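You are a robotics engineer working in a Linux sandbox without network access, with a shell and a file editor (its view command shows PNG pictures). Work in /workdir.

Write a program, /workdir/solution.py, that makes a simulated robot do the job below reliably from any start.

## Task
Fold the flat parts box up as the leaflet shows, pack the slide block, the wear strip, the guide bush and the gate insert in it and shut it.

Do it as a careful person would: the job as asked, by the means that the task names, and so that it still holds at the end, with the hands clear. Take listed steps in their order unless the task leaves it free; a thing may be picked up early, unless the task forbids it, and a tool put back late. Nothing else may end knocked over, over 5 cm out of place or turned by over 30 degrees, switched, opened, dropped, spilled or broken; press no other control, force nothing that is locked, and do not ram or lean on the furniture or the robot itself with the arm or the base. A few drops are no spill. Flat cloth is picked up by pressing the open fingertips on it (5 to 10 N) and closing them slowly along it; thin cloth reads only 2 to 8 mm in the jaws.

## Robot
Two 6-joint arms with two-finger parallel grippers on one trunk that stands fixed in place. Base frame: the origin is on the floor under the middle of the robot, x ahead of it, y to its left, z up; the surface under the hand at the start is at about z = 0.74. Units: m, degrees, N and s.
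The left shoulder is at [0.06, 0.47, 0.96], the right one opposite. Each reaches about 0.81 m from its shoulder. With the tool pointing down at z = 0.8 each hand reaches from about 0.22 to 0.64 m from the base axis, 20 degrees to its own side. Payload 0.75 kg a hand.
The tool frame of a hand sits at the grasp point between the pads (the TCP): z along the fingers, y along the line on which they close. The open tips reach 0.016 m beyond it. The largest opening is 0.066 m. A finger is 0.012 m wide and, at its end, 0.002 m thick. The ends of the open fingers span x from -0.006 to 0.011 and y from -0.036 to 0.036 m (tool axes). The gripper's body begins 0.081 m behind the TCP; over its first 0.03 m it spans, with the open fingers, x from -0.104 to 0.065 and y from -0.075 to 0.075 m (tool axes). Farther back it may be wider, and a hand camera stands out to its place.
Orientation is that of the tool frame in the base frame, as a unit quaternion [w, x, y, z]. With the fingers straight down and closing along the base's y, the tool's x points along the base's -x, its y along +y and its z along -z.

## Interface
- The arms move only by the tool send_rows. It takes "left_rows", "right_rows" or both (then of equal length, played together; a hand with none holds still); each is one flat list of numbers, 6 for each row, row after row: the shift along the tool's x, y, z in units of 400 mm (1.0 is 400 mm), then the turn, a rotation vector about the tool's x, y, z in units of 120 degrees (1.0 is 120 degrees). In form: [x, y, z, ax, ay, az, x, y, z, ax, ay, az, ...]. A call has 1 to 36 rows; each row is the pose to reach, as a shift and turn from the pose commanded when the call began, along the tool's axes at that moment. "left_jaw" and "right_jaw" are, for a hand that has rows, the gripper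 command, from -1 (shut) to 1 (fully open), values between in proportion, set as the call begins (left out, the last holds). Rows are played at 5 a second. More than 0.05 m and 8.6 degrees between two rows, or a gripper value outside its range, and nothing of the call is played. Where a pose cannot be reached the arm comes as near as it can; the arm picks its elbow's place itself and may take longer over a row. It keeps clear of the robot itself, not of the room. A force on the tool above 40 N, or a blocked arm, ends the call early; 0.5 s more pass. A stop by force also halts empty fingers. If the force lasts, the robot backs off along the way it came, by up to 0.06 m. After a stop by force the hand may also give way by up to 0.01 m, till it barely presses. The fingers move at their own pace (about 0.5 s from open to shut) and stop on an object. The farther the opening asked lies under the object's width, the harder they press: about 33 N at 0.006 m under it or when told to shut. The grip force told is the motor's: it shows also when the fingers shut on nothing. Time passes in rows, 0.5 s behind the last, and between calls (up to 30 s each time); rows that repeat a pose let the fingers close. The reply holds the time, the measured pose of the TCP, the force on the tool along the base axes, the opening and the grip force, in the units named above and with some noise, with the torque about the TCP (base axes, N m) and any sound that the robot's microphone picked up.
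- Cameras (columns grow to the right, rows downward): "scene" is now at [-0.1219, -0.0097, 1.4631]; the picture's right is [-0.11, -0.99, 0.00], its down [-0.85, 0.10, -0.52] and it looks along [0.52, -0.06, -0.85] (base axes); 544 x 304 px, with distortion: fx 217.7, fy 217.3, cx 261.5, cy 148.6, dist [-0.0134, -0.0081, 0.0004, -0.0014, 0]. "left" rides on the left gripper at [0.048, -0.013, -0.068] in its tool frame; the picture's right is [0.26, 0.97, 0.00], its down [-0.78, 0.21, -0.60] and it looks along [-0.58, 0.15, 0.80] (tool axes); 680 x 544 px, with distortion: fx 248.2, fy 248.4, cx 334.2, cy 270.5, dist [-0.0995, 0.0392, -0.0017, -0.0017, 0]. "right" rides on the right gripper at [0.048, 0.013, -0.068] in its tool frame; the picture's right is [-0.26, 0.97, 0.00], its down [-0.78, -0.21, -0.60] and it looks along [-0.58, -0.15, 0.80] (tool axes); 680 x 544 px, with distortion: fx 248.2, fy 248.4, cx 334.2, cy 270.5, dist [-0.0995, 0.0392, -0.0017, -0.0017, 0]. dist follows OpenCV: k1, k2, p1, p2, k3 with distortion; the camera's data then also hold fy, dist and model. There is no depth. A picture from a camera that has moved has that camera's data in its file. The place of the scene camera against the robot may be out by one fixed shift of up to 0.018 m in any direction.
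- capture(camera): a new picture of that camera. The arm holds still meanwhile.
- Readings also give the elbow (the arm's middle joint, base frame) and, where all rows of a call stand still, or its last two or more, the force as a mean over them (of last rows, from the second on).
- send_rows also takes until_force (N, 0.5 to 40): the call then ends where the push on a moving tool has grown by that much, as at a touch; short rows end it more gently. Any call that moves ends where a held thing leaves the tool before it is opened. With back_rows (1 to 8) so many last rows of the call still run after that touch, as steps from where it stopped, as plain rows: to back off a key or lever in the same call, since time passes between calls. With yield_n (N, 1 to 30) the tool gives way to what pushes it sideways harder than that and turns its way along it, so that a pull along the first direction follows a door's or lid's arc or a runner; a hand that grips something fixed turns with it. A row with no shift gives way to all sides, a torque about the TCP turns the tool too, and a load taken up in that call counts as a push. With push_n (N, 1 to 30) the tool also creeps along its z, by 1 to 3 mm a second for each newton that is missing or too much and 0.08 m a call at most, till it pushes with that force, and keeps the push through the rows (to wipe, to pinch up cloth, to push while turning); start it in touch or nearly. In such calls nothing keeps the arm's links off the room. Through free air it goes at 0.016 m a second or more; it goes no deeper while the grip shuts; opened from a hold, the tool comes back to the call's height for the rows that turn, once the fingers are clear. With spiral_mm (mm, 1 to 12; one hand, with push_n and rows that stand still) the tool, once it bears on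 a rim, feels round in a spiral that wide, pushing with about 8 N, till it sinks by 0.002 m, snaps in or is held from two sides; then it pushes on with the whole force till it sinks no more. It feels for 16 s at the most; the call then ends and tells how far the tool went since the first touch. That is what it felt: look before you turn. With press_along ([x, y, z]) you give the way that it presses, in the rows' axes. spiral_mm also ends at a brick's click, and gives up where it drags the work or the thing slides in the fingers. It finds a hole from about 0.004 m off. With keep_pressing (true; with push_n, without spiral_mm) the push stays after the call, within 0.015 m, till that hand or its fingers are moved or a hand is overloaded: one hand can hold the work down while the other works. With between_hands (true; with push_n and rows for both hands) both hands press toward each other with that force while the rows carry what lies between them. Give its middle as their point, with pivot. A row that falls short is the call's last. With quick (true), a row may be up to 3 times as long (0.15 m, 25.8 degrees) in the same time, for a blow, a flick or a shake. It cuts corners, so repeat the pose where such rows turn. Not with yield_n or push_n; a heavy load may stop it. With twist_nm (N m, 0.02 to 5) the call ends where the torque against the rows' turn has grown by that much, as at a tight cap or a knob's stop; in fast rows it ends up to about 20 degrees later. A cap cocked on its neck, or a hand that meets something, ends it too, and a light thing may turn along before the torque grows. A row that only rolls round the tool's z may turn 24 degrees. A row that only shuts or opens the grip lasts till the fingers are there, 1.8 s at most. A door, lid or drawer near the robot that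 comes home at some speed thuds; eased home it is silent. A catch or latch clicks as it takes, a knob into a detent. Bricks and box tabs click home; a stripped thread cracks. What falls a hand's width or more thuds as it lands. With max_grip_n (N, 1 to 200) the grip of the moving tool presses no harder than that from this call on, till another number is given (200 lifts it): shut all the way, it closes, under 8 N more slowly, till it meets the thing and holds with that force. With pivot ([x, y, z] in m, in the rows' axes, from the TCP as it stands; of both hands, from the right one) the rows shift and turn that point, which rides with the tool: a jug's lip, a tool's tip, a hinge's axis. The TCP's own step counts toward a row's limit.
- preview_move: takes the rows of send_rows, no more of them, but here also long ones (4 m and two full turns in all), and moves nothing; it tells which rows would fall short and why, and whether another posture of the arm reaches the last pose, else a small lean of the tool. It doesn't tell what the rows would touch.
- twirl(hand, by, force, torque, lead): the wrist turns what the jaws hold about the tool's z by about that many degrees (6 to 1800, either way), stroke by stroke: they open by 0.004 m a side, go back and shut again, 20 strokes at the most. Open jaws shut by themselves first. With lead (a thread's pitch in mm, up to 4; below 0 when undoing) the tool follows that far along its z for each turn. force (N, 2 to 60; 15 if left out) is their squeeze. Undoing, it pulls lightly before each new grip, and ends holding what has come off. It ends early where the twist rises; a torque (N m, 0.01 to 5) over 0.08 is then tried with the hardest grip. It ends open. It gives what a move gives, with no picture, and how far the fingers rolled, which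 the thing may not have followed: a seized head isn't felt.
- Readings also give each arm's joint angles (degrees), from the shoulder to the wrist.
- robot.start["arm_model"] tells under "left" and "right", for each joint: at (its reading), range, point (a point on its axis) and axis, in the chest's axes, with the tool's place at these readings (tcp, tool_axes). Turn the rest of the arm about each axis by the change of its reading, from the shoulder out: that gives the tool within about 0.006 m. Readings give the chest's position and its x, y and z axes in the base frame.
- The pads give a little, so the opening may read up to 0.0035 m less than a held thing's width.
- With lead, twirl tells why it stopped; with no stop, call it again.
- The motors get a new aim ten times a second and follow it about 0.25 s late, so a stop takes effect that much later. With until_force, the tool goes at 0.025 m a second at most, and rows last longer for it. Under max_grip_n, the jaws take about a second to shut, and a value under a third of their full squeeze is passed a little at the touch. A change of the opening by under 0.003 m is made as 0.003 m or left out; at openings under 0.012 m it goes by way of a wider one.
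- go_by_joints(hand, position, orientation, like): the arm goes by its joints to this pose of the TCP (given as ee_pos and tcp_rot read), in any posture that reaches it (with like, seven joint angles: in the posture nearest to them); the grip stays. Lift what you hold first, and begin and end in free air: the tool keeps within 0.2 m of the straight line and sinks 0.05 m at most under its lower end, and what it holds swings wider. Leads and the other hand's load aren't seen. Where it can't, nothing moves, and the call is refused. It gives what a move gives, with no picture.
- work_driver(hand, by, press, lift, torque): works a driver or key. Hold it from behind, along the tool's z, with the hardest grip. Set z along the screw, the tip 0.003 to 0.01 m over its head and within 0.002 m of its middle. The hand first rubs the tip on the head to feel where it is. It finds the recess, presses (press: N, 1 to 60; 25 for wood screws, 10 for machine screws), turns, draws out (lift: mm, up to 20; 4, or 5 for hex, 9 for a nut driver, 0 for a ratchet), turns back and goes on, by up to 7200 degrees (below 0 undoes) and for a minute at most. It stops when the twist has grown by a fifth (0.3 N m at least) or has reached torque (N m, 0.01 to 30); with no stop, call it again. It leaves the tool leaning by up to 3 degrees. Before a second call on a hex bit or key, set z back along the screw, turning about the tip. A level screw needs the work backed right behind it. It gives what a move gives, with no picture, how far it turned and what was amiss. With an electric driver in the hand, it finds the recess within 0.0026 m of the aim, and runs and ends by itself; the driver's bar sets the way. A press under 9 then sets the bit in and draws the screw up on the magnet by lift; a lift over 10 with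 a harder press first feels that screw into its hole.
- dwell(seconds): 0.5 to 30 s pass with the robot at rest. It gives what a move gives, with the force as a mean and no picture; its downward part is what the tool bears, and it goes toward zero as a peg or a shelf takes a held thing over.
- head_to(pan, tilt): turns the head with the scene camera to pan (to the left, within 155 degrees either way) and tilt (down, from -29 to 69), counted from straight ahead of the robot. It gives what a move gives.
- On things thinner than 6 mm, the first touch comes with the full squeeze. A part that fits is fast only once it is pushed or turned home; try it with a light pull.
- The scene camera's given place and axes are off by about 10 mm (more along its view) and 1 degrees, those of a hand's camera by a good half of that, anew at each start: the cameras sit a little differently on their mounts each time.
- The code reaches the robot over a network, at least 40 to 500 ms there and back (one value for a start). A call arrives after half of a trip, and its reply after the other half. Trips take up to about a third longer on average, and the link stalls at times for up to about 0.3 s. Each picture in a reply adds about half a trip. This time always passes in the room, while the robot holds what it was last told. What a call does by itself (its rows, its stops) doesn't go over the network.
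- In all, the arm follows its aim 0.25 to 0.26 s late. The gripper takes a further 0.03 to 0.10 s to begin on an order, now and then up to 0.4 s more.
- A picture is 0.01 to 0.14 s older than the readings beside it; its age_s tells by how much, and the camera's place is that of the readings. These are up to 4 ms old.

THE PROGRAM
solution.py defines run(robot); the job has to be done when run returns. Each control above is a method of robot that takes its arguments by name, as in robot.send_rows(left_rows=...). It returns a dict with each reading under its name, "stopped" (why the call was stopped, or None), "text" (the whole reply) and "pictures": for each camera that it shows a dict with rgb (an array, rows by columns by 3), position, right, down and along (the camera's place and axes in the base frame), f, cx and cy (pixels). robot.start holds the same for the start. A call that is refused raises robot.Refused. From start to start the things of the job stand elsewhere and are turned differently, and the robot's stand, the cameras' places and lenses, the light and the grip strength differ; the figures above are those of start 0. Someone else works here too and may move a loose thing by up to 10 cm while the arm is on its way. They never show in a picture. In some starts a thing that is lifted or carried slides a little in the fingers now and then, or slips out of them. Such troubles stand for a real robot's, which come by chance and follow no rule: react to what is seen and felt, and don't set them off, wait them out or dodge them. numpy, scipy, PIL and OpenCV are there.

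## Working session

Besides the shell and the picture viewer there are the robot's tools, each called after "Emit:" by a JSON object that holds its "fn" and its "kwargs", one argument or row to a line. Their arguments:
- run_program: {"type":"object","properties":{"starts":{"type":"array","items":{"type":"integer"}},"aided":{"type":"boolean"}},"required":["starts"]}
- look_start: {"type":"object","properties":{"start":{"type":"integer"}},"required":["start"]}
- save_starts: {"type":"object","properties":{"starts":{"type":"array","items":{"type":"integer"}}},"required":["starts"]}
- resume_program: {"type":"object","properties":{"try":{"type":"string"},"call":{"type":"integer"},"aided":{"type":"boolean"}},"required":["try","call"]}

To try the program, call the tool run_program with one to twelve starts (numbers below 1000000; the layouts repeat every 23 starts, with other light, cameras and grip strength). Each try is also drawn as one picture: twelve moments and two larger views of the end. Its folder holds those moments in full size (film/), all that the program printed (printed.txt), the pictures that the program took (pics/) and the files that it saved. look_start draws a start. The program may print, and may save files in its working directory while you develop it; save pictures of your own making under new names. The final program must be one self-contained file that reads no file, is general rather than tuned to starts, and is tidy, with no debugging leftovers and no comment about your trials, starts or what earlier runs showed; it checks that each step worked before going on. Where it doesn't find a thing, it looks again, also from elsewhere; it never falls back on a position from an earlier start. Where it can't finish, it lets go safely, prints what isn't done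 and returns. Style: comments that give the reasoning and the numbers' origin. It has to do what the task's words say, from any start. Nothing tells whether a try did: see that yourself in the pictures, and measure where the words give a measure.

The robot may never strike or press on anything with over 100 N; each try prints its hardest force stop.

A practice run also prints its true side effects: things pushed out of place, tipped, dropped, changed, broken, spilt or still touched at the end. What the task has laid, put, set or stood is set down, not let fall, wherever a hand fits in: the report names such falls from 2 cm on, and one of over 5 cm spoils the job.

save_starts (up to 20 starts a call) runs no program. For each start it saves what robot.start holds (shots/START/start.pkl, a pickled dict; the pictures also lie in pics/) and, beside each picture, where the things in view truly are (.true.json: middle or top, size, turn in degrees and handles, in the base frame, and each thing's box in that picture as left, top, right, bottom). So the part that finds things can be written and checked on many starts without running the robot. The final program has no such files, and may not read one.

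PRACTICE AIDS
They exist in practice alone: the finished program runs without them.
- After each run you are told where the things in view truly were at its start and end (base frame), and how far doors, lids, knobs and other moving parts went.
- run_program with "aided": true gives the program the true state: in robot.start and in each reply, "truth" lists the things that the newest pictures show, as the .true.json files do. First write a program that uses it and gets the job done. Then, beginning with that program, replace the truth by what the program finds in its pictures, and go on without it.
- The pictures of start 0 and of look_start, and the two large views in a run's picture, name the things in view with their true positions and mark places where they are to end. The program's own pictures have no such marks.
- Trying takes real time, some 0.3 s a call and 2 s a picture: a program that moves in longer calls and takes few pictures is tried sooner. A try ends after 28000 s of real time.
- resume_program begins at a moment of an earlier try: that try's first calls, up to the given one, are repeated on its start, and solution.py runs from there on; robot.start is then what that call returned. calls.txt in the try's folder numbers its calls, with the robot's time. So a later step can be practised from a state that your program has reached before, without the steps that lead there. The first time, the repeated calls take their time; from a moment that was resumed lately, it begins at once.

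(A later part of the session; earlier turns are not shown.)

```bash
cd /workdir; cat src/e_see.py src/f_survey.py src/g_follow.py src/h_bench.py
```

```text
# ---------------------------------------------------------------- finding and following the box
GRID = 4 * MM
MAP_X, MAP_Y = np.arange(0.0, 0.95, GRID), np.arange(-0.8, 0.5, GRID)


def top_view(view, image, height=TABLE):
    """An image of a view laid onto a level plane (rows along x, columns along y), and where it is valid."""
    gx, gy = np.meshgrid(MAP_X, MAP_Y, indexing="ij")
    pixels = view.project(np.stack([gx, gy, 0 * gx + height], -1))
    u = pixels.astype(np.float32)
    return cv2.remap(image, u[..., 0], u[..., 1], cv2.INTER_LINEAR), view.shows(pixels)


def paleness(view):
    """Top view of how much less yellow than the table's wood each place is: 0 wood, 1 card."""
    rgb, valid = top_view(view, view.rgb.astype(np.float32))
    tint = np.log((rgb[..., 2] + 5) / (rgb[..., 0] + 5))
    middle = valid & (np.abs(MAP_X - 0.48) < 0.2)[:, None] & (np.abs(MAP_Y + 0.2) < 0.35)
    wood, card = np.percentile(tint[middle], [20, 85])
    return (tint - wood) / (card - wood), rgb, valid


def shadows(box, eye):
    """The panels' outlines as they fall on the table seen from a point."""
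    poses = box.panel_poses()
    corners = [carry(poses[name], np.insert(piece, 2, 0, 1) * MM) for name in PANELS for piece in PANELS[name][3]]
    return [(eye + (c - eye) * (TABLE - eye[2]) / (c[:, 2:] - eye[2]))[:, :2] for c in corners]


def filled(outlines, origin, shape):
    """Outlines filled on a grid of map cells whose first lies at the origin."""
    image = np.zeros(shape, np.uint8)
    for outline in outlines:
        cv2.fillPoly(image, [np.round((outline - origin)[:, ::-1] / GRID * 16).astype(np.int32)], 1, shift=4)
    return image


def search_box(view, box, bench=None):
    """Search a scene picture for the place where the box's outline holds most card, and a band round it least."""
    pale, rgb, valid = paleness(view)
    bright = rgb[..., 2] > 0.62 * np.percentile(rgb[..., 2][valid], 97)
    evidence = (np.where(bright, np.clip(4 * (pale - 0.5), -1, 1), -1) * valid).astype(np.float32)
    # The leaflet at the table's far side and the kit board are as pale as the card.
    evidence[MAP_X > FAR_LIMIT + 0.05] = -1
    if bench is not None:
        evidence[valid & (bench.distance < -15 * MM)] = -0.5
    best, band = (-np.inf,), np.ones((11, 11), np.uint8)
    for change in np.radians(np.arange(-180, 180, 3)):
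        outlines = shadows(box.changed(shift=(0, 0, change)), view.camera[:3, 3])
        inside = filled(outlines, np.array([box.x, box.y]) - 90 * GRID, (181, 181))
        template = 2.0 * inside - cv2.dilate(inside, band)
        template[cv2.erode(inside, band) > 0] = 0.3
        fit = cv2.filter2D(evidence, -1, template.astype(np.float32), borderType=cv2.BORDER_CONSTANT)
        i, j = np.unravel_index(fit.argmax(), fit.shape)
        best = max(best, (fit[i, j] / np.abs(template).sum(), MAP_X[i], MAP_Y[j], box.yaw + change))
    log('   search %.2f' % best[0])  #DBG
    return Box(*best[1:], box.folds) if best[0] > 0.2 else None


def align_camera(view, box, slack, spread):
    """Correct a view's camera so that the box's borders fit; returns how many do, and the covariance.

    A coarse search over shifts of up to `slack` on the table comes first, as the blank has many
    parallel edges that a local fit could confuse."""
    outline = Outline(view, box)
    if len(outline.local) < 40:
        return 0, None

    def contrast(shift):
        return border_score(view, outline, view.project(carry(box.changed(shift=shift).frame, outline.local)), 4)

    shifts = np.arange(-slack, slack + MM, 5 * MM)
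    turns = np.arange(-slack, slack + MM, 15 * MM) * 3.5
    shift = max(((dx, dy, da) for dx in shifts for dy in shifts for da in turns), key=contrast)
    view.camera = box.frame @ inverse(box.changed(shift=shift).frame) @ view.camera
    poses, camera, x = box.panel_poses(), view.camera, np.zeros(6)
    for reach in (16, 10, 6, 4, 3, 2):
        outline = Outline(view, box)
        outline.snap(reach)
        for _ in range(3):
            weights = 1 / np.hypot(1, outline.misfit(poses, camera @ nudge(x)) * 3 / reach)
            x, covariance = least_squares(
                lambda x: np.r_[outline.misfit(poses, camera @ nudge(x)) * weights, x[:3] / spread, x[3:] / (3 * spread)], x, 1)
        view.camera = camera @ nudge(x)
    return np.mean(outline.found & (np.abs(outline.offset) < 1)), covariance


def finger_edges():
    """Points on the three straight borders that each open fingertip shows its hand's camera."""
    edges = []
    for s in (1, -1):
        near, far = finger(s) + 4.9 * MM * X, finger(s) - 5 * MM * X
        inner, outer = np.array([-0.34, 0.09 * s, -1]) * MM, np.array([0.23, 0.37 * s, -1]) * MM
        back = near + 1.6 * MM * s * Y
        edges += [(near - 2 * MM * X, far + 2 * MM * X), (far + 3 * inner, far + 38 * inner), (back + 2 * outer, back + 20 * outer)]
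    return np.array([np.linspace(a, b, 12) for a, b in edges]) + 0.3 * MM * Z


class FingerPicture:
    """The black fingers against the brightest background that any of a hand's pictures had."""

    def __init__(self, arm, views):
        self.arm, self.view, self.points = arm, views[0], finger_edges()
        self.image = cv2.GaussianBlur(np.max([v.rgb.mean(2) for v in views], 0), (0, 0), 0.7)
        shifts = np.stack(np.meshgrid(*[np.arange(-n, n + 1, 2) * MM for n in (12, 12, 30)]), -1).reshape(-1, 3)
        self.mount_error = np.r_[max(shifts, key=self.contrast), 0, 0, 0]
        for reach in (6, 3):
            pixels, self.normals = self.borders(self.mount_error)
            steps = np.arange(-reach, reach + 0.1, 0.25)
            level = self.view.sample(self.image, pixels[:, :, None] + steps[:, None] * self.normals[:, :, None])
            self.targets = pixels + steps[2:-2][np.abs(level[..., 4:] - level[..., :-4]).argmax(-1)][..., None] * self.normals
            self.trust = 1
            for _ in range(2):
                self.mount_error, _ = least_squares(lambda x: np.r_[self.misfit(x), x / MOUNT_SPREAD], self.mount_error, 2)
                self.trust = 1 / np.hypot(1, self.misfit(self.mount_error) / self.trust)

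    def borders(self, mount_error):
        pixels = self.view.project(self.points, self.arm.mount @ nudge(mount_error))
        along = pixels[:, -1:] - pixels[:, :1]
        return pixels, along[..., ::-1] * [1, -1] / np.linalg.norm(along, axis=-1, keepdims=True)

    def contrast(self, shift):
        pixels, normals = self.borders(np.r_[shift, 0, 0, 0])
        return np.abs(self.view.sample(self.image, pixels + 4 * normals) - self.view.sample(self.image, pixels - 4 * normals)).sum()

    def misfit(self, mount_error):
        return np.sum((self.borders(mount_error)[0] - self.targets) * self.normals, -1).ravel() * self.trust


# How far the joints' zeros and a camera's seat may be out: the robot's description gives 2 to 6
# degrees at the hand, and about 6 mm (more along the view) and 0.6 degrees at the mount.
ZERO_SPREAD = np.radians([1.2, 1.2, 1.2, 3, 3, 3])
MOUNT_SPREAD = np.r_[4 * MM, 4 * MM, 10 * MM, [0.7 * DEG] * 3]


class Sighting:
    """A hand camera's pose as the flat blank showed it, beside the readings of that moment."""

    def __init__(self, arm, view, box, covariance):
        self.arm, self.joints, self.read_pose = arm, arm.joints, arm.read_pose
        self.camera_in_box = inverse(box.frame) @ view.camera
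        spread = 4 * covariance + np.diag([0.4 * MM] * 3 + [0.12 * DEG] * 3) ** 2
        self.weights = np.linalg.inv(np.linalg.cholesky(spread))

    def misfit(self, box, errors):
        tool = self.arm.corrected(self.joints, self.read_pose, errors[:6])
        miss = inverse(box.frame @ self.camera_in_box) @ tool @ self.arm.mount @ nudge(errors[6:])
        return self.weights @ np.r_[miss[:3, 3], rotvec_of(miss[:3, :3])]


def adjust(arms, box, sightings, fingers):
    """Fit the joints' zeros, the cameras' seats and the blank's place to all sightings at once."""
    spread = np.r_[0.05, 0.05, 0.2, np.tile(np.r_[ZERO_SPREAD, MOUNT_SPREAD], len(arms))]

    def misfits(x):
        errors, moved = dict(zip(arms, x[3:].reshape(-1, 12))), box.changed(shift=x[:3])
        return [s.misfit(moved, errors[s.arm]) for s in sightings] + [f.misfit(errors[f.arm][6:]) for f in fingers]

    x = np.concatenate([np.zeros(3)] + [np.r_[arm.zero_errors, arm.mount_error] for arm in arms])
    trust = np.ones(len(sightings) + len(fingers))
    for _ in range(3):
        x, _ = least_squares(lambda x: np.concatenate([x / spread] + [m * w for m, w in zip(misfits(x), trust)]), x, 1)
        trust = [1 / np.hypot(1, np.sqrt(np.mean(m ** 2)) / 2) for m in misfits(x)]
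    for arm, errors in zip(arms, x[3:].reshape(-1, 12)):
        arm.zero_errors, arm.mount_error = errors[:6], errors[6:]
    return box.changed(shift=x[:3])
# ---------------------------------------------------------------- looking round and calibrating
DOWN = axes(-Z, Y)
PARK = {"left": placed([0.30, 0.33, 1.03], DOWN), "right": placed([0.31, -0.42, 1.03], DOWN)}
# Beyond this the upright leaflet may stand; no hand needs to go so far.
FAR_LIMIT = 0.64


def aimed(arm, target, R, distance, offset):
    """Tool pose whose camera has the target in the upper half of its picture, `offset` from the tool's z.

    The fingers hide much of the lower half."""
    return placed(target - R @ turn(-Y * offset) @ Z * distance, R, arm.mount[:3, 3])


def good_viewpoint(arm, T, height):
    corners = carry(T, np.vstack([BODY, TIP]))
    if arm.ease(T) < 10 * DEG or corners[:, 2].min() < TABLE + height or corners[:, 0].max() > FAR_LIMIT:
        return False
    q = arm.solve(T)
    return abs(q[3]) < 65 * DEG and abs(q[5]) < 140 * DEG


def overview(arm, target, along, distance, earlier):
    """A near-by pose that looks down on the target, the picture's width along a direction, from elsewhere than before."""
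    def merit(T):
        parallax = min([np.linalg.norm((T @ arm.mount)[:2, 3] - view.camera[:2, 3]) for view in earlier] + [0.12])
        return parallax / 0.02 - 12 * (1 + T[2, 2]) - np.abs(arm.solve(T) - arm.aim_joints).max() - 6 * (1 - abs((T @ arm.mount)[:3, 0] @ along))

    away = (target - arm.shoulder) * [1, 1, 0]
    target = np.clip(target - unit(away) * max(np.linalg.norm(away) - 0.62, 0), [NEAR_LIMIT, -1, 0], [FAR_LIMIT - 0.05, 1, 1])
    choice = [aimed(arm, target, leaning(tilt * DEG, heading(azimuth), heading(roll)), distance, 12 * DEG)
              for tilt in (0, 15, 30) for azimuth in np.radians(np.arange(0, 360, 45 if tilt else 360))
              for roll in np.radians(np.arange(0, 360, 20))]
    choice = [T for T in choice if good_viewpoint(arm, T, 0.16)]
    if not choice:
        raise GiveUp(f"the {arm.name} hand finds no place to look from")
    return max(choice, key=merit)


def viewpoints(arm, target, count):
    """Tool poses whose camera sees the target, chosen to differ as much as they can in every joint."""
    choice = []
    for tilt, distance in ((0, 0.3), (25, 0.24), (45, 0.24), (55, 0.3)):
        for azimuth in np.radians(np.arange(0, 360, 30 if tilt else 360)):
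            for roll in np.radians(np.arange(0, 360, 30)):
                T = aimed(arm, target, leaning(tilt * DEG, heading(azimuth), heading(roll)), distance, 20 * DEG)
                if good_viewpoint(arm, T, 0.085):
                    choice.append((arm.solve(T) * [3, 3, 2, 1, 1.5, 0.5], T))
    if len(choice) < count:
        raise GiveUp(f"the {arm.name} hand finds no place to look at the box from")
    chosen = [max(choice, key=lambda c: c[1][2, 3] - c[1][2, 2])]
    while len(chosen) < count:
        chosen.append(max(choice, key=lambda c: min(np.linalg.norm(c[0] - d[0]) for d in chosen)))
    route = [chosen.pop(0)]
    while chosen:
        route.append(chosen.pop(int(np.argmin([np.abs(c[0] - route[-1][0]).max() for c in chosen]))))
    return [T for _, T in route]


def calibrate(hands, box):
    """Use the flat blank as a target to find where hands and cameras truly are; returns the blank's place."""
    sightings, fingers = [], []
    for arm in hands.arms:
        arm.zero_errors, arm.mount_error = np.zeros(6), np.zeros(6)
    for arm in (hands.right, hands.left):
        target = carry(box.frame, [0, 0.02, 0])
        home = (arm.shoulder - target) * [1, 1, 0]
        target += unit(home) * max(np.linalg.norm(home) - 0.64, 0)
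        views, used = [], 0
        for T in viewpoints(arm, target, 9):
            hands.go(arm, T)
            views.append(hands.look(arm))
            fit, covariance = align_camera(views[-1], box, (75, 45, 30, 15)[min(used, 3)] * MM, 20 * MM)
            log('%.2f' % fit, end=' ')  #DBG
            if fit > 0.75:
                used += 1
                sightings.append(Sighting(arm, views[-1], box, covariance))
                box = adjust(hands.arms, box, sightings, fingers)
        if used < 5:
            raise Mishap(f"the {arm.name} hand's camera does not make out the flat box")
        fingers.append(FingerPicture(arm, views))
        box = adjust(hands.arms, box, sightings, fingers)
        log(arm.name, 'zero', arm.zero_errors / DEG, 'mount', arm.mount_error[:3] / MM, arm.mount_error[3:] / DEG, 'finger px %.2f' % np.abs(fingers[-1].misfit(arm.mount_error)).mean(), 'box %.1f %.1f %.2f' % (box.x / MM, box.y / MM, box.yaw / DEG))  #DBG
        hands.go(arm, PARK[arm.name])
    return box
def refine(views, box, free, reaches=(8, 5, 3, 2), panels=PANELS, unsure=()):
    """Fit the box's place and the named creases to the white borders in the views."""
    spread = np.r_[10 * MM, 10 * MM, 4 * DEG, [(8 if n in unsure else 2) * DEG for n in free],
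                   np.tile([0.7 * MM] * 3 + [0.25 * DEG] * 3, len(views))]
    x = np.zeros(len(spread))

    def unpack(x):
        folds = {name: box.folds[name] + change for name, change in zip(free, x[3:])}
        return box.changed(folds, x[:3]), [c @ nudge(n) for c, n in zip(cameras, x[3 + len(free):].reshape(-1, 6))]

    def misfits(x):
        moved, nudged = unpack(x)
        poses = moved.panel_poses()
        return np.concatenate([o.misfit(poses, c) for o, c in zip(outlines, nudged)])

    cameras = [view.camera for view in views]
    for reach in reaches:
        moved, nudged = unpack(x)
        outlines = [Outline(view, moved, camera, panels) for view, camera in zip(views, nudged)]
        for outline in outlines:
            outline.snap(reach)
        for _ in range(2):
            # Neighbouring border points share their errors, so each counts as a 2 px measurement.
            weights = 0.5 / np.hypot(1, misfits(x) * 3 / reach)
            x, covariance = least_squares(lambda x: np.r_[misfits(x) * weights, x / spread], x, 1)
    moved, _ = unpack(x)
    good = np.concatenate([o.found for o in outlines]) & (np.abs(misfits(x)) < 1.2)
    # A newest picture that disagrees with older ones means that the box has been moved in between.
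    newest = good[len(good) - len(outlines[-1].found):]
    moved.fit = min(good.mean(), newest.mean() + 0.15 if len(newest) > 40 else 1) if len(good) > 40 else 0.0
    moved.support = good.sum() - 1.5 * (~good).sum()
    moved.doubt = dict(zip(free, np.sqrt(np.diag(covariance))[3:]))
    moved.outlines = outlines  #DBG
    return moved


def border_score(view, outline, pixels, width):
    """Sum of the steps in brightness across supposed borders."""
    level = view.log_blue[width]
    step = view.sample(level, pixels - width * outline.normals) - view.sample(level, pixels + width * outline.normals)
    return np.sum(np.clip(step, -0.4, 0.4) * view.shows(pixels))


def follow(views, box, unsure, slack):
    """Find the box again near where it was; `unsure` gives ranges (degrees) for creases that may have changed much."""
    known = [n for n in PANELS if not any(n in family(name) for name in unsure)]
    outlines = [Outline(view, box, panels=known) for view in views]

    def place_score(shift):
        move = box.changed(shift=shift).frame @ inverse(box.frame)
        return sum(border_score(v, o, v.project(carry(move, o.points)), 4) for v, o in zip(views, outlines))

    shifts = np.arange(-slack, slack + MM, 4 * MM)
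    turns = np.arange(-slack, slack + MM, 5 * MM) * 6
    box = box.changed(shift=max(((dx, dy, da) for dx in shifts for dy in shifts for da in turns), key=place_score))
    box = refine(views, box, [], (8, 5, 3), panels=known)

    def likeliest(start, name, count):
        """The angles at which the panel's borders show best. Borders that should show and do not count against."""
        trials = [start.changed({name: angle * DEG}) for angle in range(unsure[name][0], unsure[name][1] + 1, 2)]
        outlines = [[Outline(view, trial, panels=family(name)) for view in views] for trial in trials]
        score = np.array([sum(border_score(o.view, o, o.pixels, 2) - 0.05 * len(o.pixels) for o in each) for each in outlines])
        peaks = [k for k in np.argsort(-score) if score[k] >= score[max(k - 2, 0):k + 3].max()]
        return [trials[k] for k in peaks[:count]]

    trials = [box]
    for name in unsure:
        trials = [trial for start in trials for trial in likeliest(start, name, 4 if len(trials) == 1 else 1)]
    free = [n for n in CREASES if n in unsure or abs(box.folds[n]) > 3 * DEG]
    return max((refine(views, trial, free, (4, 3, 2), unsure=unsure) for trial in trials), key=lambda fitted: fitted.support)
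# ---------------------------------------------------------------- room on the table, and moving the box about
# The deck hides the table nearer than this from the head, so no finger presses there.
NEAR_LIMIT = 0.27


class Bench:
    """Where the table is bare: wherever a scene picture showed wood, and under the blank."""

    def __init__(self, views, blank):
        under = filled(shadows(blank, Z * 10), np.array([MAP_X[0], MAP_Y[0]]), (len(MAP_X), len(MAP_Y)))
        bare = cv2.dilate(under, np.ones((7, 7), np.uint8))
        for view in views:
            pale, _, valid = paleness(view)
            bare |= valid & (pale < 0.45)
        bare = cv2.morphologyEx(bare, cv2.MORPH_CLOSE, np.ones((5, 5), np.uint8))
        hidden = MAP_X < NEAR_LIMIT + 0.02
        bare[hidden] = bare[hidden.sum()]
        bare[MAP_X < DECK_EDGE - 0.03] = 0
        self.distance = (cv2.distanceTransform(bare, cv2.DIST_L2, 5) - cv2.distanceTransform(1 - bare, cv2.DIST_L2, 5)) * GRID

    def room(self, outline, box):
        """The least distance from the box's outline (in its own axes) to anything else."""
        cells = (carry(box.frame, outline)[:, :2] - [MAP_X[0], MAP_Y[0]]) / GRID
        return map_coordinates(self.distance, cells.T, order=1, mode="nearest").min()

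    def stand(self, box, wanted, ease, drift, may_stay):
        """The place nearest the wanted one (x, y, yaw in degrees) where the box has room and the hands have ease.

        `drift` is how far the work will shove the box, in its own axes."""
        outline = Box(0, 0, 0, box.folds).rims()[::5]
        outline = np.vstack([outline, outline + drift])

        def cost(place):
            return np.hypot(place.x - wanted[0], place.y - wanted[1]) / (20 * MM) + abs(wrap(place.yaw - wanted[2] * DEG)) / (5 * DEG)

        steps = np.arange(-7, 8) * 15 * MM
        places = sorted((Box(wanted[0] + dx, wanted[1] + dy, (wanted[2] + da) * DEG, box.folds)
                         for dx in steps for dy in steps for da in range(-20, 21, 5) if wanted[0] + dx > NEAR_LIMIT + 0.02), key=cost)
        best, best_margin = None, -np.inf
        for place in ([box] if may_stay and abs(wrap(box.yaw - wanted[2] * DEG)) < 22 * DEG else []) + places:
            # Enough is 10 mm of room and 7 degrees of ease; a place that the box already has may have less.
            margin = self.room(outline, place) / (10 * MM) + 0.7 * (place is box)
            if margin > best_margin:
                margin = min(margin, ease(place) / (7 * DEG) + 0.3 * (place is box))
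                if margin >= 1:
                    return place
                if margin > best_margin:
                    best, best_margin = place, margin
        log('   tight stand %.2f' % best_margin)  #DBG
        return best

    def route(self, box, goal):
        """States that take the box to a place, by the half-way place that leaves most room on a short way."""
        outline = Box(0, 0, 0, box.folds).rims()[::5]
        enough = min(self.room(outline, box), self.room(outline, goal), 15 * MM)
        middle = blend(box, goal, 0.5)
        quarter = wrap(goal.yaw - box.yaw) / 4

        def states(shift, count):
            via = middle.changed(shift=shift)
            return [blend(a, b, k / count) for a, b in ((box, via), (via, goal)) for k in range(count)] + [goal]

        def merit(shift):
            room = min(self.room(outline, state) for state in states(shift, 4))
            return min(room, enough) - 0.05 * np.hypot(*shift[:2]) - 0.01 * abs(shift[2]) - (middle.x + shift[0] < NEAR_LIMIT + 0.02)

        steps = np.arange(-4, 5) * 25 * MM
        shift = max(((dx, dy, da * quarter) for dx in steps for dy in steps for da in (-1, 0, 1)), key=merit)
        length = np.hypot(goal.x - box.x, goal.y - box.y) / 2 + np.hypot(*shift[:2])
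        log('   route room %.0f of %.0f' % (min(self.room(outline, s) for s in states(shift, 4)) / MM, enough / MM))  #DBG
        return states(shift, int(max(length / (12 * MM), (2 * abs(quarter) + abs(shift[2])) / (4 * DEG))) + 1)
```

```bash
cd /workdir; cat src/i_fold.py src/j_roll.py
```

```text
# ---------------------------------------------------------------- folding with one hand
HOVER = 0.11


class Fork:
    """One finger pins the card beside a crease while the other prises up the flat panel beyond it.

    The blank weighs too little to stay put against a crease, so something must hold it down."""

    def __init__(self, hands, arm, box, name, along):
        self.hands, self.arm = hands, arm
        poses = box.panel_poses()
        parent = poses[PANELS[name][0]]
        point, axis = crease_line(name)
        self.out = parent[:3, :3] @ PANELS[name][1]
        # The front wall is taken by the fold of its hem, since the hem itself stands up by then.
        edge = carry(poses["top"], crease_line("inner")[0]) if name == "front" else carry(poses[name], point + PANELS[name][1] * panel_length(name))
        reach = (edge - carry(parent, point)) @ self.out + CARD / 2 * np.sin(box.folds[name])
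        self.inset = min(OPEN - 3.5 * MM - reach, 20 * MM)
        self.span = self.inset + reach
        self.overhang = edge[2] - TABLE + 12 * MM if name == "front" else None
        self.start = self.pin = carry(parent, point + np.abs(axis) * along + Z * CARD / 2) - self.out * self.inset
        self.flat = -CARD / OPEN   # the tilt with one finger on the card and one on the table
        self.ease, self.side = max((arm.path_ease([self.goal(tilt, OPEN, side=side).T for tilt in np.radians([0, 15, 30, 44])]), side)
                                   for side in (1, -1))
        if min(self.pin[0], edge[0] + (self.pin - carry(parent, point))[0]) < NEAR_LIMIT - 0.01:
            self.ease = min(self.ease, 0)
        self.hover = raised(self.goal(0, OPEN).T, HOVER)

    def goal(self, tilt, opening, press=0, other=0, side=None):
        """The line of the jaws rises by tilt; the pinning finger presses with `press`, the other with `other`."""
        side = side or self.side
        R = axes(self.out * np.sin(tilt) - Z * np.cos(tilt), side * (self.out * np.cos(tilt) + Z * np.sin(tilt)))
        heel = 2 * MM * (tilt > 0)   # a tilted fingertip stands on the outer edge of its 2 mm end
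        at = finger(-side, opening + 2 * heel)
        centre = at + (finger(side, opening) - at) * other / max(press + other, 1)
        return Push(placed(self.pin - self.out * heel, R, at), -Z * (press + other), centre)

    def land(self, press):
        hands, arm = self.hands, self.arm
        T = self.goal(self.flat, OPEN).T
        if self.overhang:
            outside = pose(None, self.out * 18 * MM) @ T
            hands.move(arm, raised(outside, 70 * MM), raised(outside, self.overhang), step=15 * MM, jaw=OPEN)
        else:
            hands.move(arm, raised(T, 50 * MM), step=25 * MM, jaw=OPEN)
        hands.move(arm, raised(T, 6 * MM), step=15 * MM)
        hands.settle(arm)
        hands.play(arm, [T, self.goal(self.flat, OPEN, press / 2, 2), self.goal(self.flat, OPEN, press, 3)])

    def prise(self, span, squeeze, press, tilts, shove):
        """Squeeze the panel's edge toward the pin and tilt the hand: friction takes the edge along.

        The hand also shoves inward. Dragged the other way, the blank would load only the pin."""
        def goal(tilt, other=0):
            push = self.goal(tilt, span, press * (1 - 0.3 * tilt), other)
            push.force -= self.out * min(shove / self.arm.give(push, self.out), 6)
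            return push

        self.hands.play(self.arm, [goal(self.flat, 3)] * 3, span - 18 * MM, max_grip_n=squeeze)
        tips(self, 'squeezed (span %.1f)' % (span / MM))  #DBG
        for part in tilts:
            span = self.arm.width
            self.hands.play(self.arm, [goal(tilt) for tilt in np.radians(part)])
            tips(self, 'tilted')  #DBG

    def slid(self):
        """How far the pinning finger, and the blank under it, has slid."""
        return (carry(self.arm.tool, finger(-self.side, self.arm.width)) - self.start) * [1, 1, 0]

    def lower(self, tilt, press):
        """Let the panel go and put the free finger back on the table; the blank stays where it has slid to."""
        self.pin = self.pin - self.arm.lag(finger(-self.side, self.arm.width)) * [1, 1, 0]
        # Opening the jaws of a steeply tilted hand would drive the pinning finger into the table.
        self.hands.play(self.arm, [self.goal(t, self.arm.width, press) for t in np.linspace(tilt, 16 * DEG, 4)])
        self.hands.play(self.arm, [self.goal(t, OPEN, press) for t in np.linspace(14 * DEG, self.flat, 4)], OPEN)

    def pump(self):
        """Two strokes: the first breaks the crease, the second gets under the edge that then stands up."""
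        self.land(18)
        self.prise(self.span, 10, 19, [(-1, 1, 3, 5, 7.5, 10), range(13, 38, 3)], 38 * MM)
        self.lower(37 * DEG, 10)
        self.prise(self.span - 2 * MM, 7, 15, [range(2, 43, 4)], 19 * MM)

    def leave(self):
        """Open the jaws with the pinning finger kept in place, so that the panel springs back unhindered."""
        arm = self.arm
        T = placed(carry(arm.tool, finger(-self.side, arm.width)) + Z * 3 * MM, arm.aim[:3, :3], finger(-self.side))
        self.hands.move(arm, T, step=12 * MM, jaw=OPEN, max_grip_n=FULL_GRIP)
        self.hands.move(arm, raised(backed(T, 25 * MM), 25 * MM), raised(self.goal(0, OPEN).T, HOVER), step=20 * MM)


class Grip:
    """A panel held by its faces. Turning it presses its parent onto the table, which gives the counter-force."""

    def __init__(self, hands, arm, name, tips, inward, states, sides=(1, -1)):
        """The fingers point along `inward` and end at `tips`, both given in the flat blank."""
        self.hands, self.arm, self.name, self.box = hands, arm, name, states[0]
        self.slant = np.eye(4)   # how the hand departs from the box's true shape, to put a load on it
        poses = [box.panel_poses()[name] for box in states]
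        seats = [placed(tips, axes(inward, side * Z)) for side in sides]
        self.ease, self.seat = max(((arm.path_ease([backed(poses[0] @ seat, 35 * MM)] + [T @ seat for T in poses]), seat) for seat in seats),
                                   key=lambda pair: pair[0])
        self.hover = backed(self.tool(self.box), 30 * MM)
        self.hover = raised(self.hover, max(TABLE + 0.1 - carry(self.hover, TIP)[2], 30 * MM))

    def tool(self, box):
        return self.slant @ box.panel_poses()[self.name] @ self.seat

    def take(self, box, opening, T=None):
        self.box, T = box, self.tool(box) if T is None else T
        self.hands.move(self.arm, raised(backed(T, 35 * MM), 20 * MM), step=25 * MM, jaw=opening, max_grip_n=FULL_GRIP)
        self.hands.move(self.arm, backed(T, 30 * MM))
        self.hands.settle(self.arm)
        self.hands.move(self.arm, T)
        self.hands.set_jaws(self.arm, 0)
        log('   grip %.1f' % (self.arm.width / MM), self.arm.lag() / MM, end='')  #DBG

    def check(self):
        """Card in the jaws reads 1.8 mm, as the pads give; shut on nothing they read 0."""
        if not 0.8 * MM < self.arm.width < 6 * MM:
            raise Mishap(f"the {self.name} is not in the jaws")

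    def scoop(self, box, held):
        """Take a panel that stands flatter than the hand can lean: the squeeze brings it up to the state `held`."""
        angle = np.arcsin(-self.tool(held)[2, 2])
        point, out = crease_line(self.name)[0], PANELS[self.name][1]
        along = carry(self.seat, TIP) - point
        along -= out * np.dot(along, out)
        crossing = carry(box.panel_poses()[self.name], point + along + out * (panel_length(self.name) - 11 * MM))
        T = placed(crossing, self.tool(held)[:3, :3], TIP - Z * 10 * MM)
        T = backed(T, max(TABLE + 3 * MM + 15 * MM * np.cos(angle) - carry(T, TIP)[2], 0) / np.sin(angle))
        self.take(held, 30 * MM, T)
        # The squeeze can bring the panel upright only as the hand rises.
        self.box = self.box.changed(shift=(carry(T, TIP) - carry(self.tool(self.box), TIP)) * [1, 1, 0])
        self.hands.move(self.arm, self.tool(self.box), step=4 * MM)
        log('   risen %.1f' % (self.arm.width / MM), self.arm.lag() / MM)  #DBG
        self.check()

    def bring(self, box, press=0, step=10 * MM):
        n = max(len(line(self.tool(self.box), self.tool(box), step)), int(abs(box.folds[self.name] - self.box.folds[self.name]) / (6 * DEG)))
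        # Where the arm is stiff, half a millimetre of error would use up a newton; so the aim also goes a little lower.
        path = [Push(raised(self.tool(blend(self.box, box, k / n)), -0.1 * MM * press), -Z * press) for k in range(n + 1)]
        self.box = box
        self.hands.play(self.arm, path)

    def bend(self, degrees, press=3):
        self.bring(self.box.changed({self.name: degrees * DEG}), press)

    def take_higher(self, by):
        """Grip again nearer the edge. The panel must stand at rest, or it would lift the box with the finger."""
        self.hands.play(self.arm, [self.tool(self.box)] * 2, 26 * MM)
        self.seat = backed(self.seat, by)
        self.hands.move(self.arm, self.tool(self.box))
        self.hands.set_jaws(self.arm, 0)
        self.check()

    def flatten(self, stages):
        """Beyond 136 degrees the hand cannot lean with the panel; the upper finger presses it on alone.

        A stage is the jaws' opening (mm) and rows of the panel's angle, the hand's lean and the force."""
        upper = -1 if self.seat[2, 1] > 0 else 1
        spot = carry(self.seat, TIP) - Z * CARD / 2

        def goal(opening, angle, lean, force):
            R = self.tool(self.box.changed({self.name: (90 + lean) * DEG}))[:3, :3]
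            at = finger(upper, max(opening * MM, CARD))
            point = carry(self.box.changed({self.name: angle * DEG}).panel_poses()[self.name], spot)
            return Push(placed(point, R, at), -Z * force, at)

        try:
            for opening, rows in stages:
                self.hands.play(self.arm, [goal(opening, *row) for row in rows], opening * MM)
        except Mishap:
            pass   # stopped by force, the panel has been pressed as far as it goes
        log('   flatten', opening, peek(self.hands, self.arm), self.arm.force, self.arm.lag(self.arm.goal.at) / MM)  #DBG
        angle, lean, force = rows[-1]
        self.hands.play(self.arm, [goal(opening, a, min(lean, a - 90), force * max(a - 140, 0) / (angle - 140) / 2)
                                   for a in np.arange(angle, 90, -8)])
        self.hands.move(self.arm, raised(self.arm.aim, 70 * MM), step=20 * MM)

    def release(self, opening):
        T = self.tool(self.box)
        self.hands.play(self.arm, [T] * 2, opening)
        self.hands.move(self.arm, backed(T, 40 * MM), raised(backed(T, 40 * MM), 40 * MM), step=20 * MM)


# A crease springs back to 0.6 of what it was bent beyond 15 degrees, so only a panel pressed nearly
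# flat stays upright. The sides' ears meet the walls at 150 degrees; the wings can go to 176.
PRESS_DOWN = [(0, [(140, 46, 6), (144, 46, 10), (146, 46, 12)]), (13, [(148, 46, 12), (148, 46, 12), (150, 40, 14), (151, 40, 16)])]
PRESS_FLAT = [PRESS_DOWN[0], (13, [(149, 46, 12), (152, 40, 12)]), (20, [(156, 32, 13), (162, 24, 13)]),
              (26, [(167, 15, 13), (172, 8, 14), (176, 5, 15), (176, 5, 15)])]


def edge_grip(hands, arm, name, along, states, depth=22 * MM):
    point, axis = crease_line(name)
    out = PANELS[name][1]
    return Grip(hands, arm, name, point + np.abs(axis) * along + out * (panel_length(name) - depth), -out, states)


def ear_grip(hands, arm, box, name):
    """From above, on the upright side's ear, with ease to roll it in by 165 degrees."""
    side = PANELS[name][0]
    up = PANELS[side][1]
    states = [box.changed({side: 86 * DEG, name: angle}) for angle in np.linspace(box.folds[name], 165 * DEG, 5)]
    return Grip(hands, arm, name, crease_line(name)[0] + PANELS[name][1] * 34 * MM + up * 126 * MM, -up, states)


class Drag:
    """The fingertips press on a flat wing or ear and slide the blank: rubber grips card better than card does wood."""
    PRESS = 12

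    def __init__(self, hands, arm, states):
        self.hands, self.arm = hands, arm
        few = states[:-1:3] + states[-1:]

        def merit(seat):
            path = [state.frame @ seat for state in few]
            ease, points = arm.path_ease(path), np.array(path)[:, :3, 3]
            # Fingertips twist on the card unless they travel some 0.25 m for each radian that it is to turn.
            lacking = 0.25 * np.abs(wrap(np.diff([state.yaw for state in few]))) - np.linalg.norm(np.diff(points, axis=0), axis=1)
            return -9 if ease < 0 else (min(ease, 12 * DEG) - 4 * lacking.clip(0).sum() - 5 * max(NEAR_LIMIT - points[:, 0].min(), 0)
                                        - 0.02 * np.abs(arm.solve(path[0]) - arm.aim_joints).max())

        spots = [(sign * 107, 205) for sign in SIDES.values()]
        spots += [(sign * 116, y) for side, sign in SIDES.items() for y in (-96, 94) if states[0].folds[side + " side"] < 5 * DEG]
        self.seat = max((placed(np.r_[np.array(spot) * MM, CARD], axes(-Z, heading(roll)))
                         for spot in spots for roll in np.radians(np.arange(0, 360, 30))), key=merit)
        self.hover = raised(states[0].frame @ self.seat, HOVER)
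        log('   drag', carry(self.seat, TIP)[:2] / MM, '%.2f' % merit(self.seat))  #DBG

    def run(self, states):
        hands, arm = self.hands, self.arm
        path = [states[0].frame @ self.seat]
        for state in states[1:]:
            path += line(path[-1], state.frame @ self.seat, 14 * MM)
        hands.move(arm, raised(path[0], 6 * MM), step=20 * MM, jaw=20 * MM)
        hands.settle(arm)
        pulls = [Push(T, self.PRESS * (0.3 * unit(T[:3, 3] - last[:3, 3]) - Z)) for last, T in zip(path, path[1:])]
        hands.play(arm, [Push(path[0], -Z * share * self.PRESS) for share in (0, 0.5, 1)] + pulls
                   + [Push(path[-1], -Z * share * self.PRESS) for share in (1, 0.5, 0)])
        hands.move(arm, raised(path[-1], 10 * MM), raised(path[-1], HOVER), step=20 * MM)


class Tow:
    """Once a side stands up, it is the handle by which the box is slid."""

    def __init__(self, hands, arm, states):
        def grip(name):
            lifted = {name: min(states[0].folds[name] + 10 * DEG, 88 * DEG)}
            return edge_grip(hands, arm, name, 0, [state.changed(lifted) for state in states[::3] + states[-1:]])

        self.held = max((grip(name) for name in upright_sides(states[0])), key=lambda grip: grip.ease)
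        self.hover = raised(self.held.tool(self.held.box), 80 * MM)

    def run(self, states):
        held = self.held
        states = [state.changed({held.name: held.box.folds[held.name]}) for state in states]
        held.take(states[0], 44 * MM)
        held.check()
        held.hands.play(held.arm, [Push(held.tool(state), -Z) for state in states])
        held.box = states[-1]
        held.release(44 * MM)


def upright_sides(box):
    return [side + " side" for side in SIDES if box.folds[side + " side"] > 55 * DEG]
# ---------------------------------------------------------------- rolling the front wall
def holding_grip(hands, box):
    """The left hand's hold on the left back ear; it leans 36 degrees to leave the right hand room, its camera up."""
    inward = X * np.cos(36 * DEG) + Y * np.sin(36 * DEG)
    states = [box, box.bent(left_side=93)]
    grips = [Grip(hands, hands.left, "left back ear", np.array([-123, 102, 0]) * MM + Z * CARD / 2, inward, states, (side,))
             for side in (1, -1)]
    return min(grips, key=lambda grip: grip.tool(box)[2, 0])


class Roll:
    """The right hand straddles the front wall, raises it and hooks the inner wall down over the ears.

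    Places are in mm and degrees in the box's axes, and are those of the outer fingertip."""
    ALONG = 28   # right of the middle, so that the left hand can press on the wall's other end

    def __init__(self, hands, box):
        self.hands, self.arm, self.box = hands, hands.right, box
        self.hover = raised(self.straddle(-128, 0, 0, 66), 0.13)

    def straddle(self, y, z, tilt, opening, lean=0):
        """The hand tilts outward over the wall and leans along it, to the right."""
        R = self.box.frame[:3, :3] @ turn(X * tilt * DEG) @ turn(Y * lean * DEG) @ axes(-Z, -Y)
        return placed(carry(self.box.frame, np.array([self.ALONG, y, z]) * MM), R, finger(1, opening * MM))

    @staticmethod
    def under_wall(angle):
        """The fingertip 6 mm below the wall's top on its outer face; the tilt lifts the other finger over the hem."""
        tilt = 32 * np.clip((angle - 40) / 45, 0, 1)
        up = np.array([-np.cos(angle * DEG), np.sin(angle * DEG)])
        foot = np.array([-71.4, 1.4]) + 1.4 * np.array([-up[1], up[0]])
        back = np.array([-np.sin(tilt * DEG), np.cos(tilt * DEG)]) if angle < 90 - tilt else up
        return (*(foot + 55 * up - 6 * back), tilt)

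    def ridge(self, y):
        """The left hand's shut tips on the wall's top, their 10 mm end across it."""
        R = self.box.frame[:3, :3] @ leaning(36 * DEG, -X, -X)
        return placed(carry(self.box.frame, np.array([-68, y, 55]) * MM), R, finger(1, 4 * MM))

    def ease(self):
        rolling = [self.straddle(*self.under_wall(angle), 66) for angle in (20, 55, 90)] + [self.straddle(-73, 17, 0, 10, 27)]
        return min(self.arm.path_ease(rolling), self.hands.left.ease(self.ridge(-62)), holding_grip(self.hands, self.box).ease)

    def play(self, rows, push=0, **options):
        self.hands.play(self.arm, [Push(self.straddle(*row), self.box.frame[:3, 1] * push) for row in rows], **options)
        log('    ', peek(self.hands, self.arm), fing(self.arm, self.box), self.hands.left.lag() / MM)  #DBG

    def raise_wall(self, hold):
        hands, start = self.hands, self.box.folds["front"] / DEG
        y, z, tilt = self.under_wall(start)
        T = self.straddle(y - 6, z, tilt, 66)
        outside = self.straddle(y - 12, z, tilt, 66)
        hands.move(self.arm, raised(outside, 70 * MM), raised(outside, 20 * MM), step=20 * MM, jaw=OPEN)
        hands.move(self.arm, T)
        hands.settle(self.arm)
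        self.play([(*self.under_wall(angle), 66) for angle in np.arange(start, max(47, start + 1), 4)], 1)
        # Only an upright side lets the inner wall pass; the press keeps the box from sliding.
        hold.bring(hold.box.bent(left_side=93), 10)
        hands.play(hands.left, [Push(hold.tool(hold.box), -Z * 18)] * 2)
        self.play([(*self.under_wall(angle), 66) for angle in np.arange(84, max(47, start), -4)[::-1]], 3)

    def hook(self):
        """Close the inner finger onto the hem, which now points into the box, and take it down along the wall."""
        # A top that an earlier try has creased brings the hem that much further in; the wall then stays lower.
        ahead = max(self.box.folds["top"] / DEG - 6, 0)
        y0, z0, _ = self.under_wall(84 - 0.3 * ahead)
        for opening in (55, 44, 34):
            self.play([(y0, z0, 32, opening)], 2, jaw=opening * MM, max_grip_n=FULL_GRIP)
        # The inner wall must meet the ears while it lies level. Then it presses them down and so sets the
        # sides upright; if it meets them at over 17 degrees, friction locks them.
        y, z, _ = self.under_wall(77 - 0.2 * ahead)
        self.play([(y0 + (y - y0) * min(k / 3, 1), z - k / 2, 32 - 4 * k, 34, 3.3 * k) for k in range(1, 9)], 1)
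        self.play([(y + 1, z, 0, w, 27) for z, w in ((42, 30), (38, 27), (34, 25), (30, 24))], 1, jaw=20 * MM, max_grip_n=10)
        self.play([(-77, z, 0, w, 27) for z, w in ((26, 22), (22, 20), (18, 18), (17, 16))], 1, jaw=12 * MM, max_grip_n=15)
        self.play([(-72.8, 17, 0, 10, 27)] * 4, jaw=0, max_grip_n=25)
        if not 5 * MM < self.arm.width < 14 * MM:
            raise Mishap("the inner wall did not come down between the fingers")

    def lock(self):
        """The squeeze has brought the tabs over their slots; a press of some 17 N on the wall's top sends them home.

        The inner finger's friction would hold the inner wall up, so that hand slides down the wall meanwhile."""
        hands, left = self.hands, self.hands.left
        y = carry(inverse(self.box.frame) @ self.arm.tool, finger(1, self.arm.width))[1] / MM
        T, clicks = self.ridge(y + 5.5), hands.clicks
        hands.move(left, raised(backed(T, 50 * MM), 30 * MM), step=25 * MM, jaw=0)
        for _ in range(3):
            try:
                hands.move(left, raised(T, 8 * MM))
                hands.settle(left)
                hands.play(left, [Push(raised(T, -0.1 * MM * force), -Z * force) for force in (0, 6, 12, 16, 19, 21, 21)])
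                log('     pressed', peek(hands, left), '%.1f' % (self.arm.width / MM), left.force, left.lag() / MM)  #DBG
                for squeeze in (4, 7, 7):
                    hands.set_jaws(self.arm, 0, squeeze)
                    log('     eased', peek(hands, left), '%.1f' % (self.arm.width / MM), left.force, left.lag() / MM)  #DBG
                    hands.play(self.arm, [Push(self.straddle(y, z, 0, 9, 27), -Z * 10) for z in (19, 17, 15, 13, 11)])
                    log('     slid', peek(hands, left), fing(self.arm, self.box), left.force, self.arm.force)  #DBG
                    hands.play(self.arm, [self.straddle(y, z, 0, 9, 27) for z in (12, 12, 17, 22, 26)], 12 * MM, max_grip_n=FULL_GRIP)
                    log('     opened', peek(hands, left), fing(self.arm, self.box), left.force)  #DBG
                    if hands.clicks >= clicks + 2:
                        break
                hands.play(left, [Push(T, -Z * force) for force in (16, 10, 3)])
            except Mishap as why:
                print("pressing again:", why)
            if hands.clicks >= clicks + 2:
                break
            hands.set_jaws(self.arm, 0, 25)
        hands.move(left, backed(T, 20 * MM), raised(backed(T, 80 * MM), 40 * MM), step=20 * MM)

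    def leave(self):
        self.hands.set_jaws(self.arm, 22 * MM)
        self.hands.move(self.arm, raised(self.arm.aim, 0.12), step=15 * MM)
```

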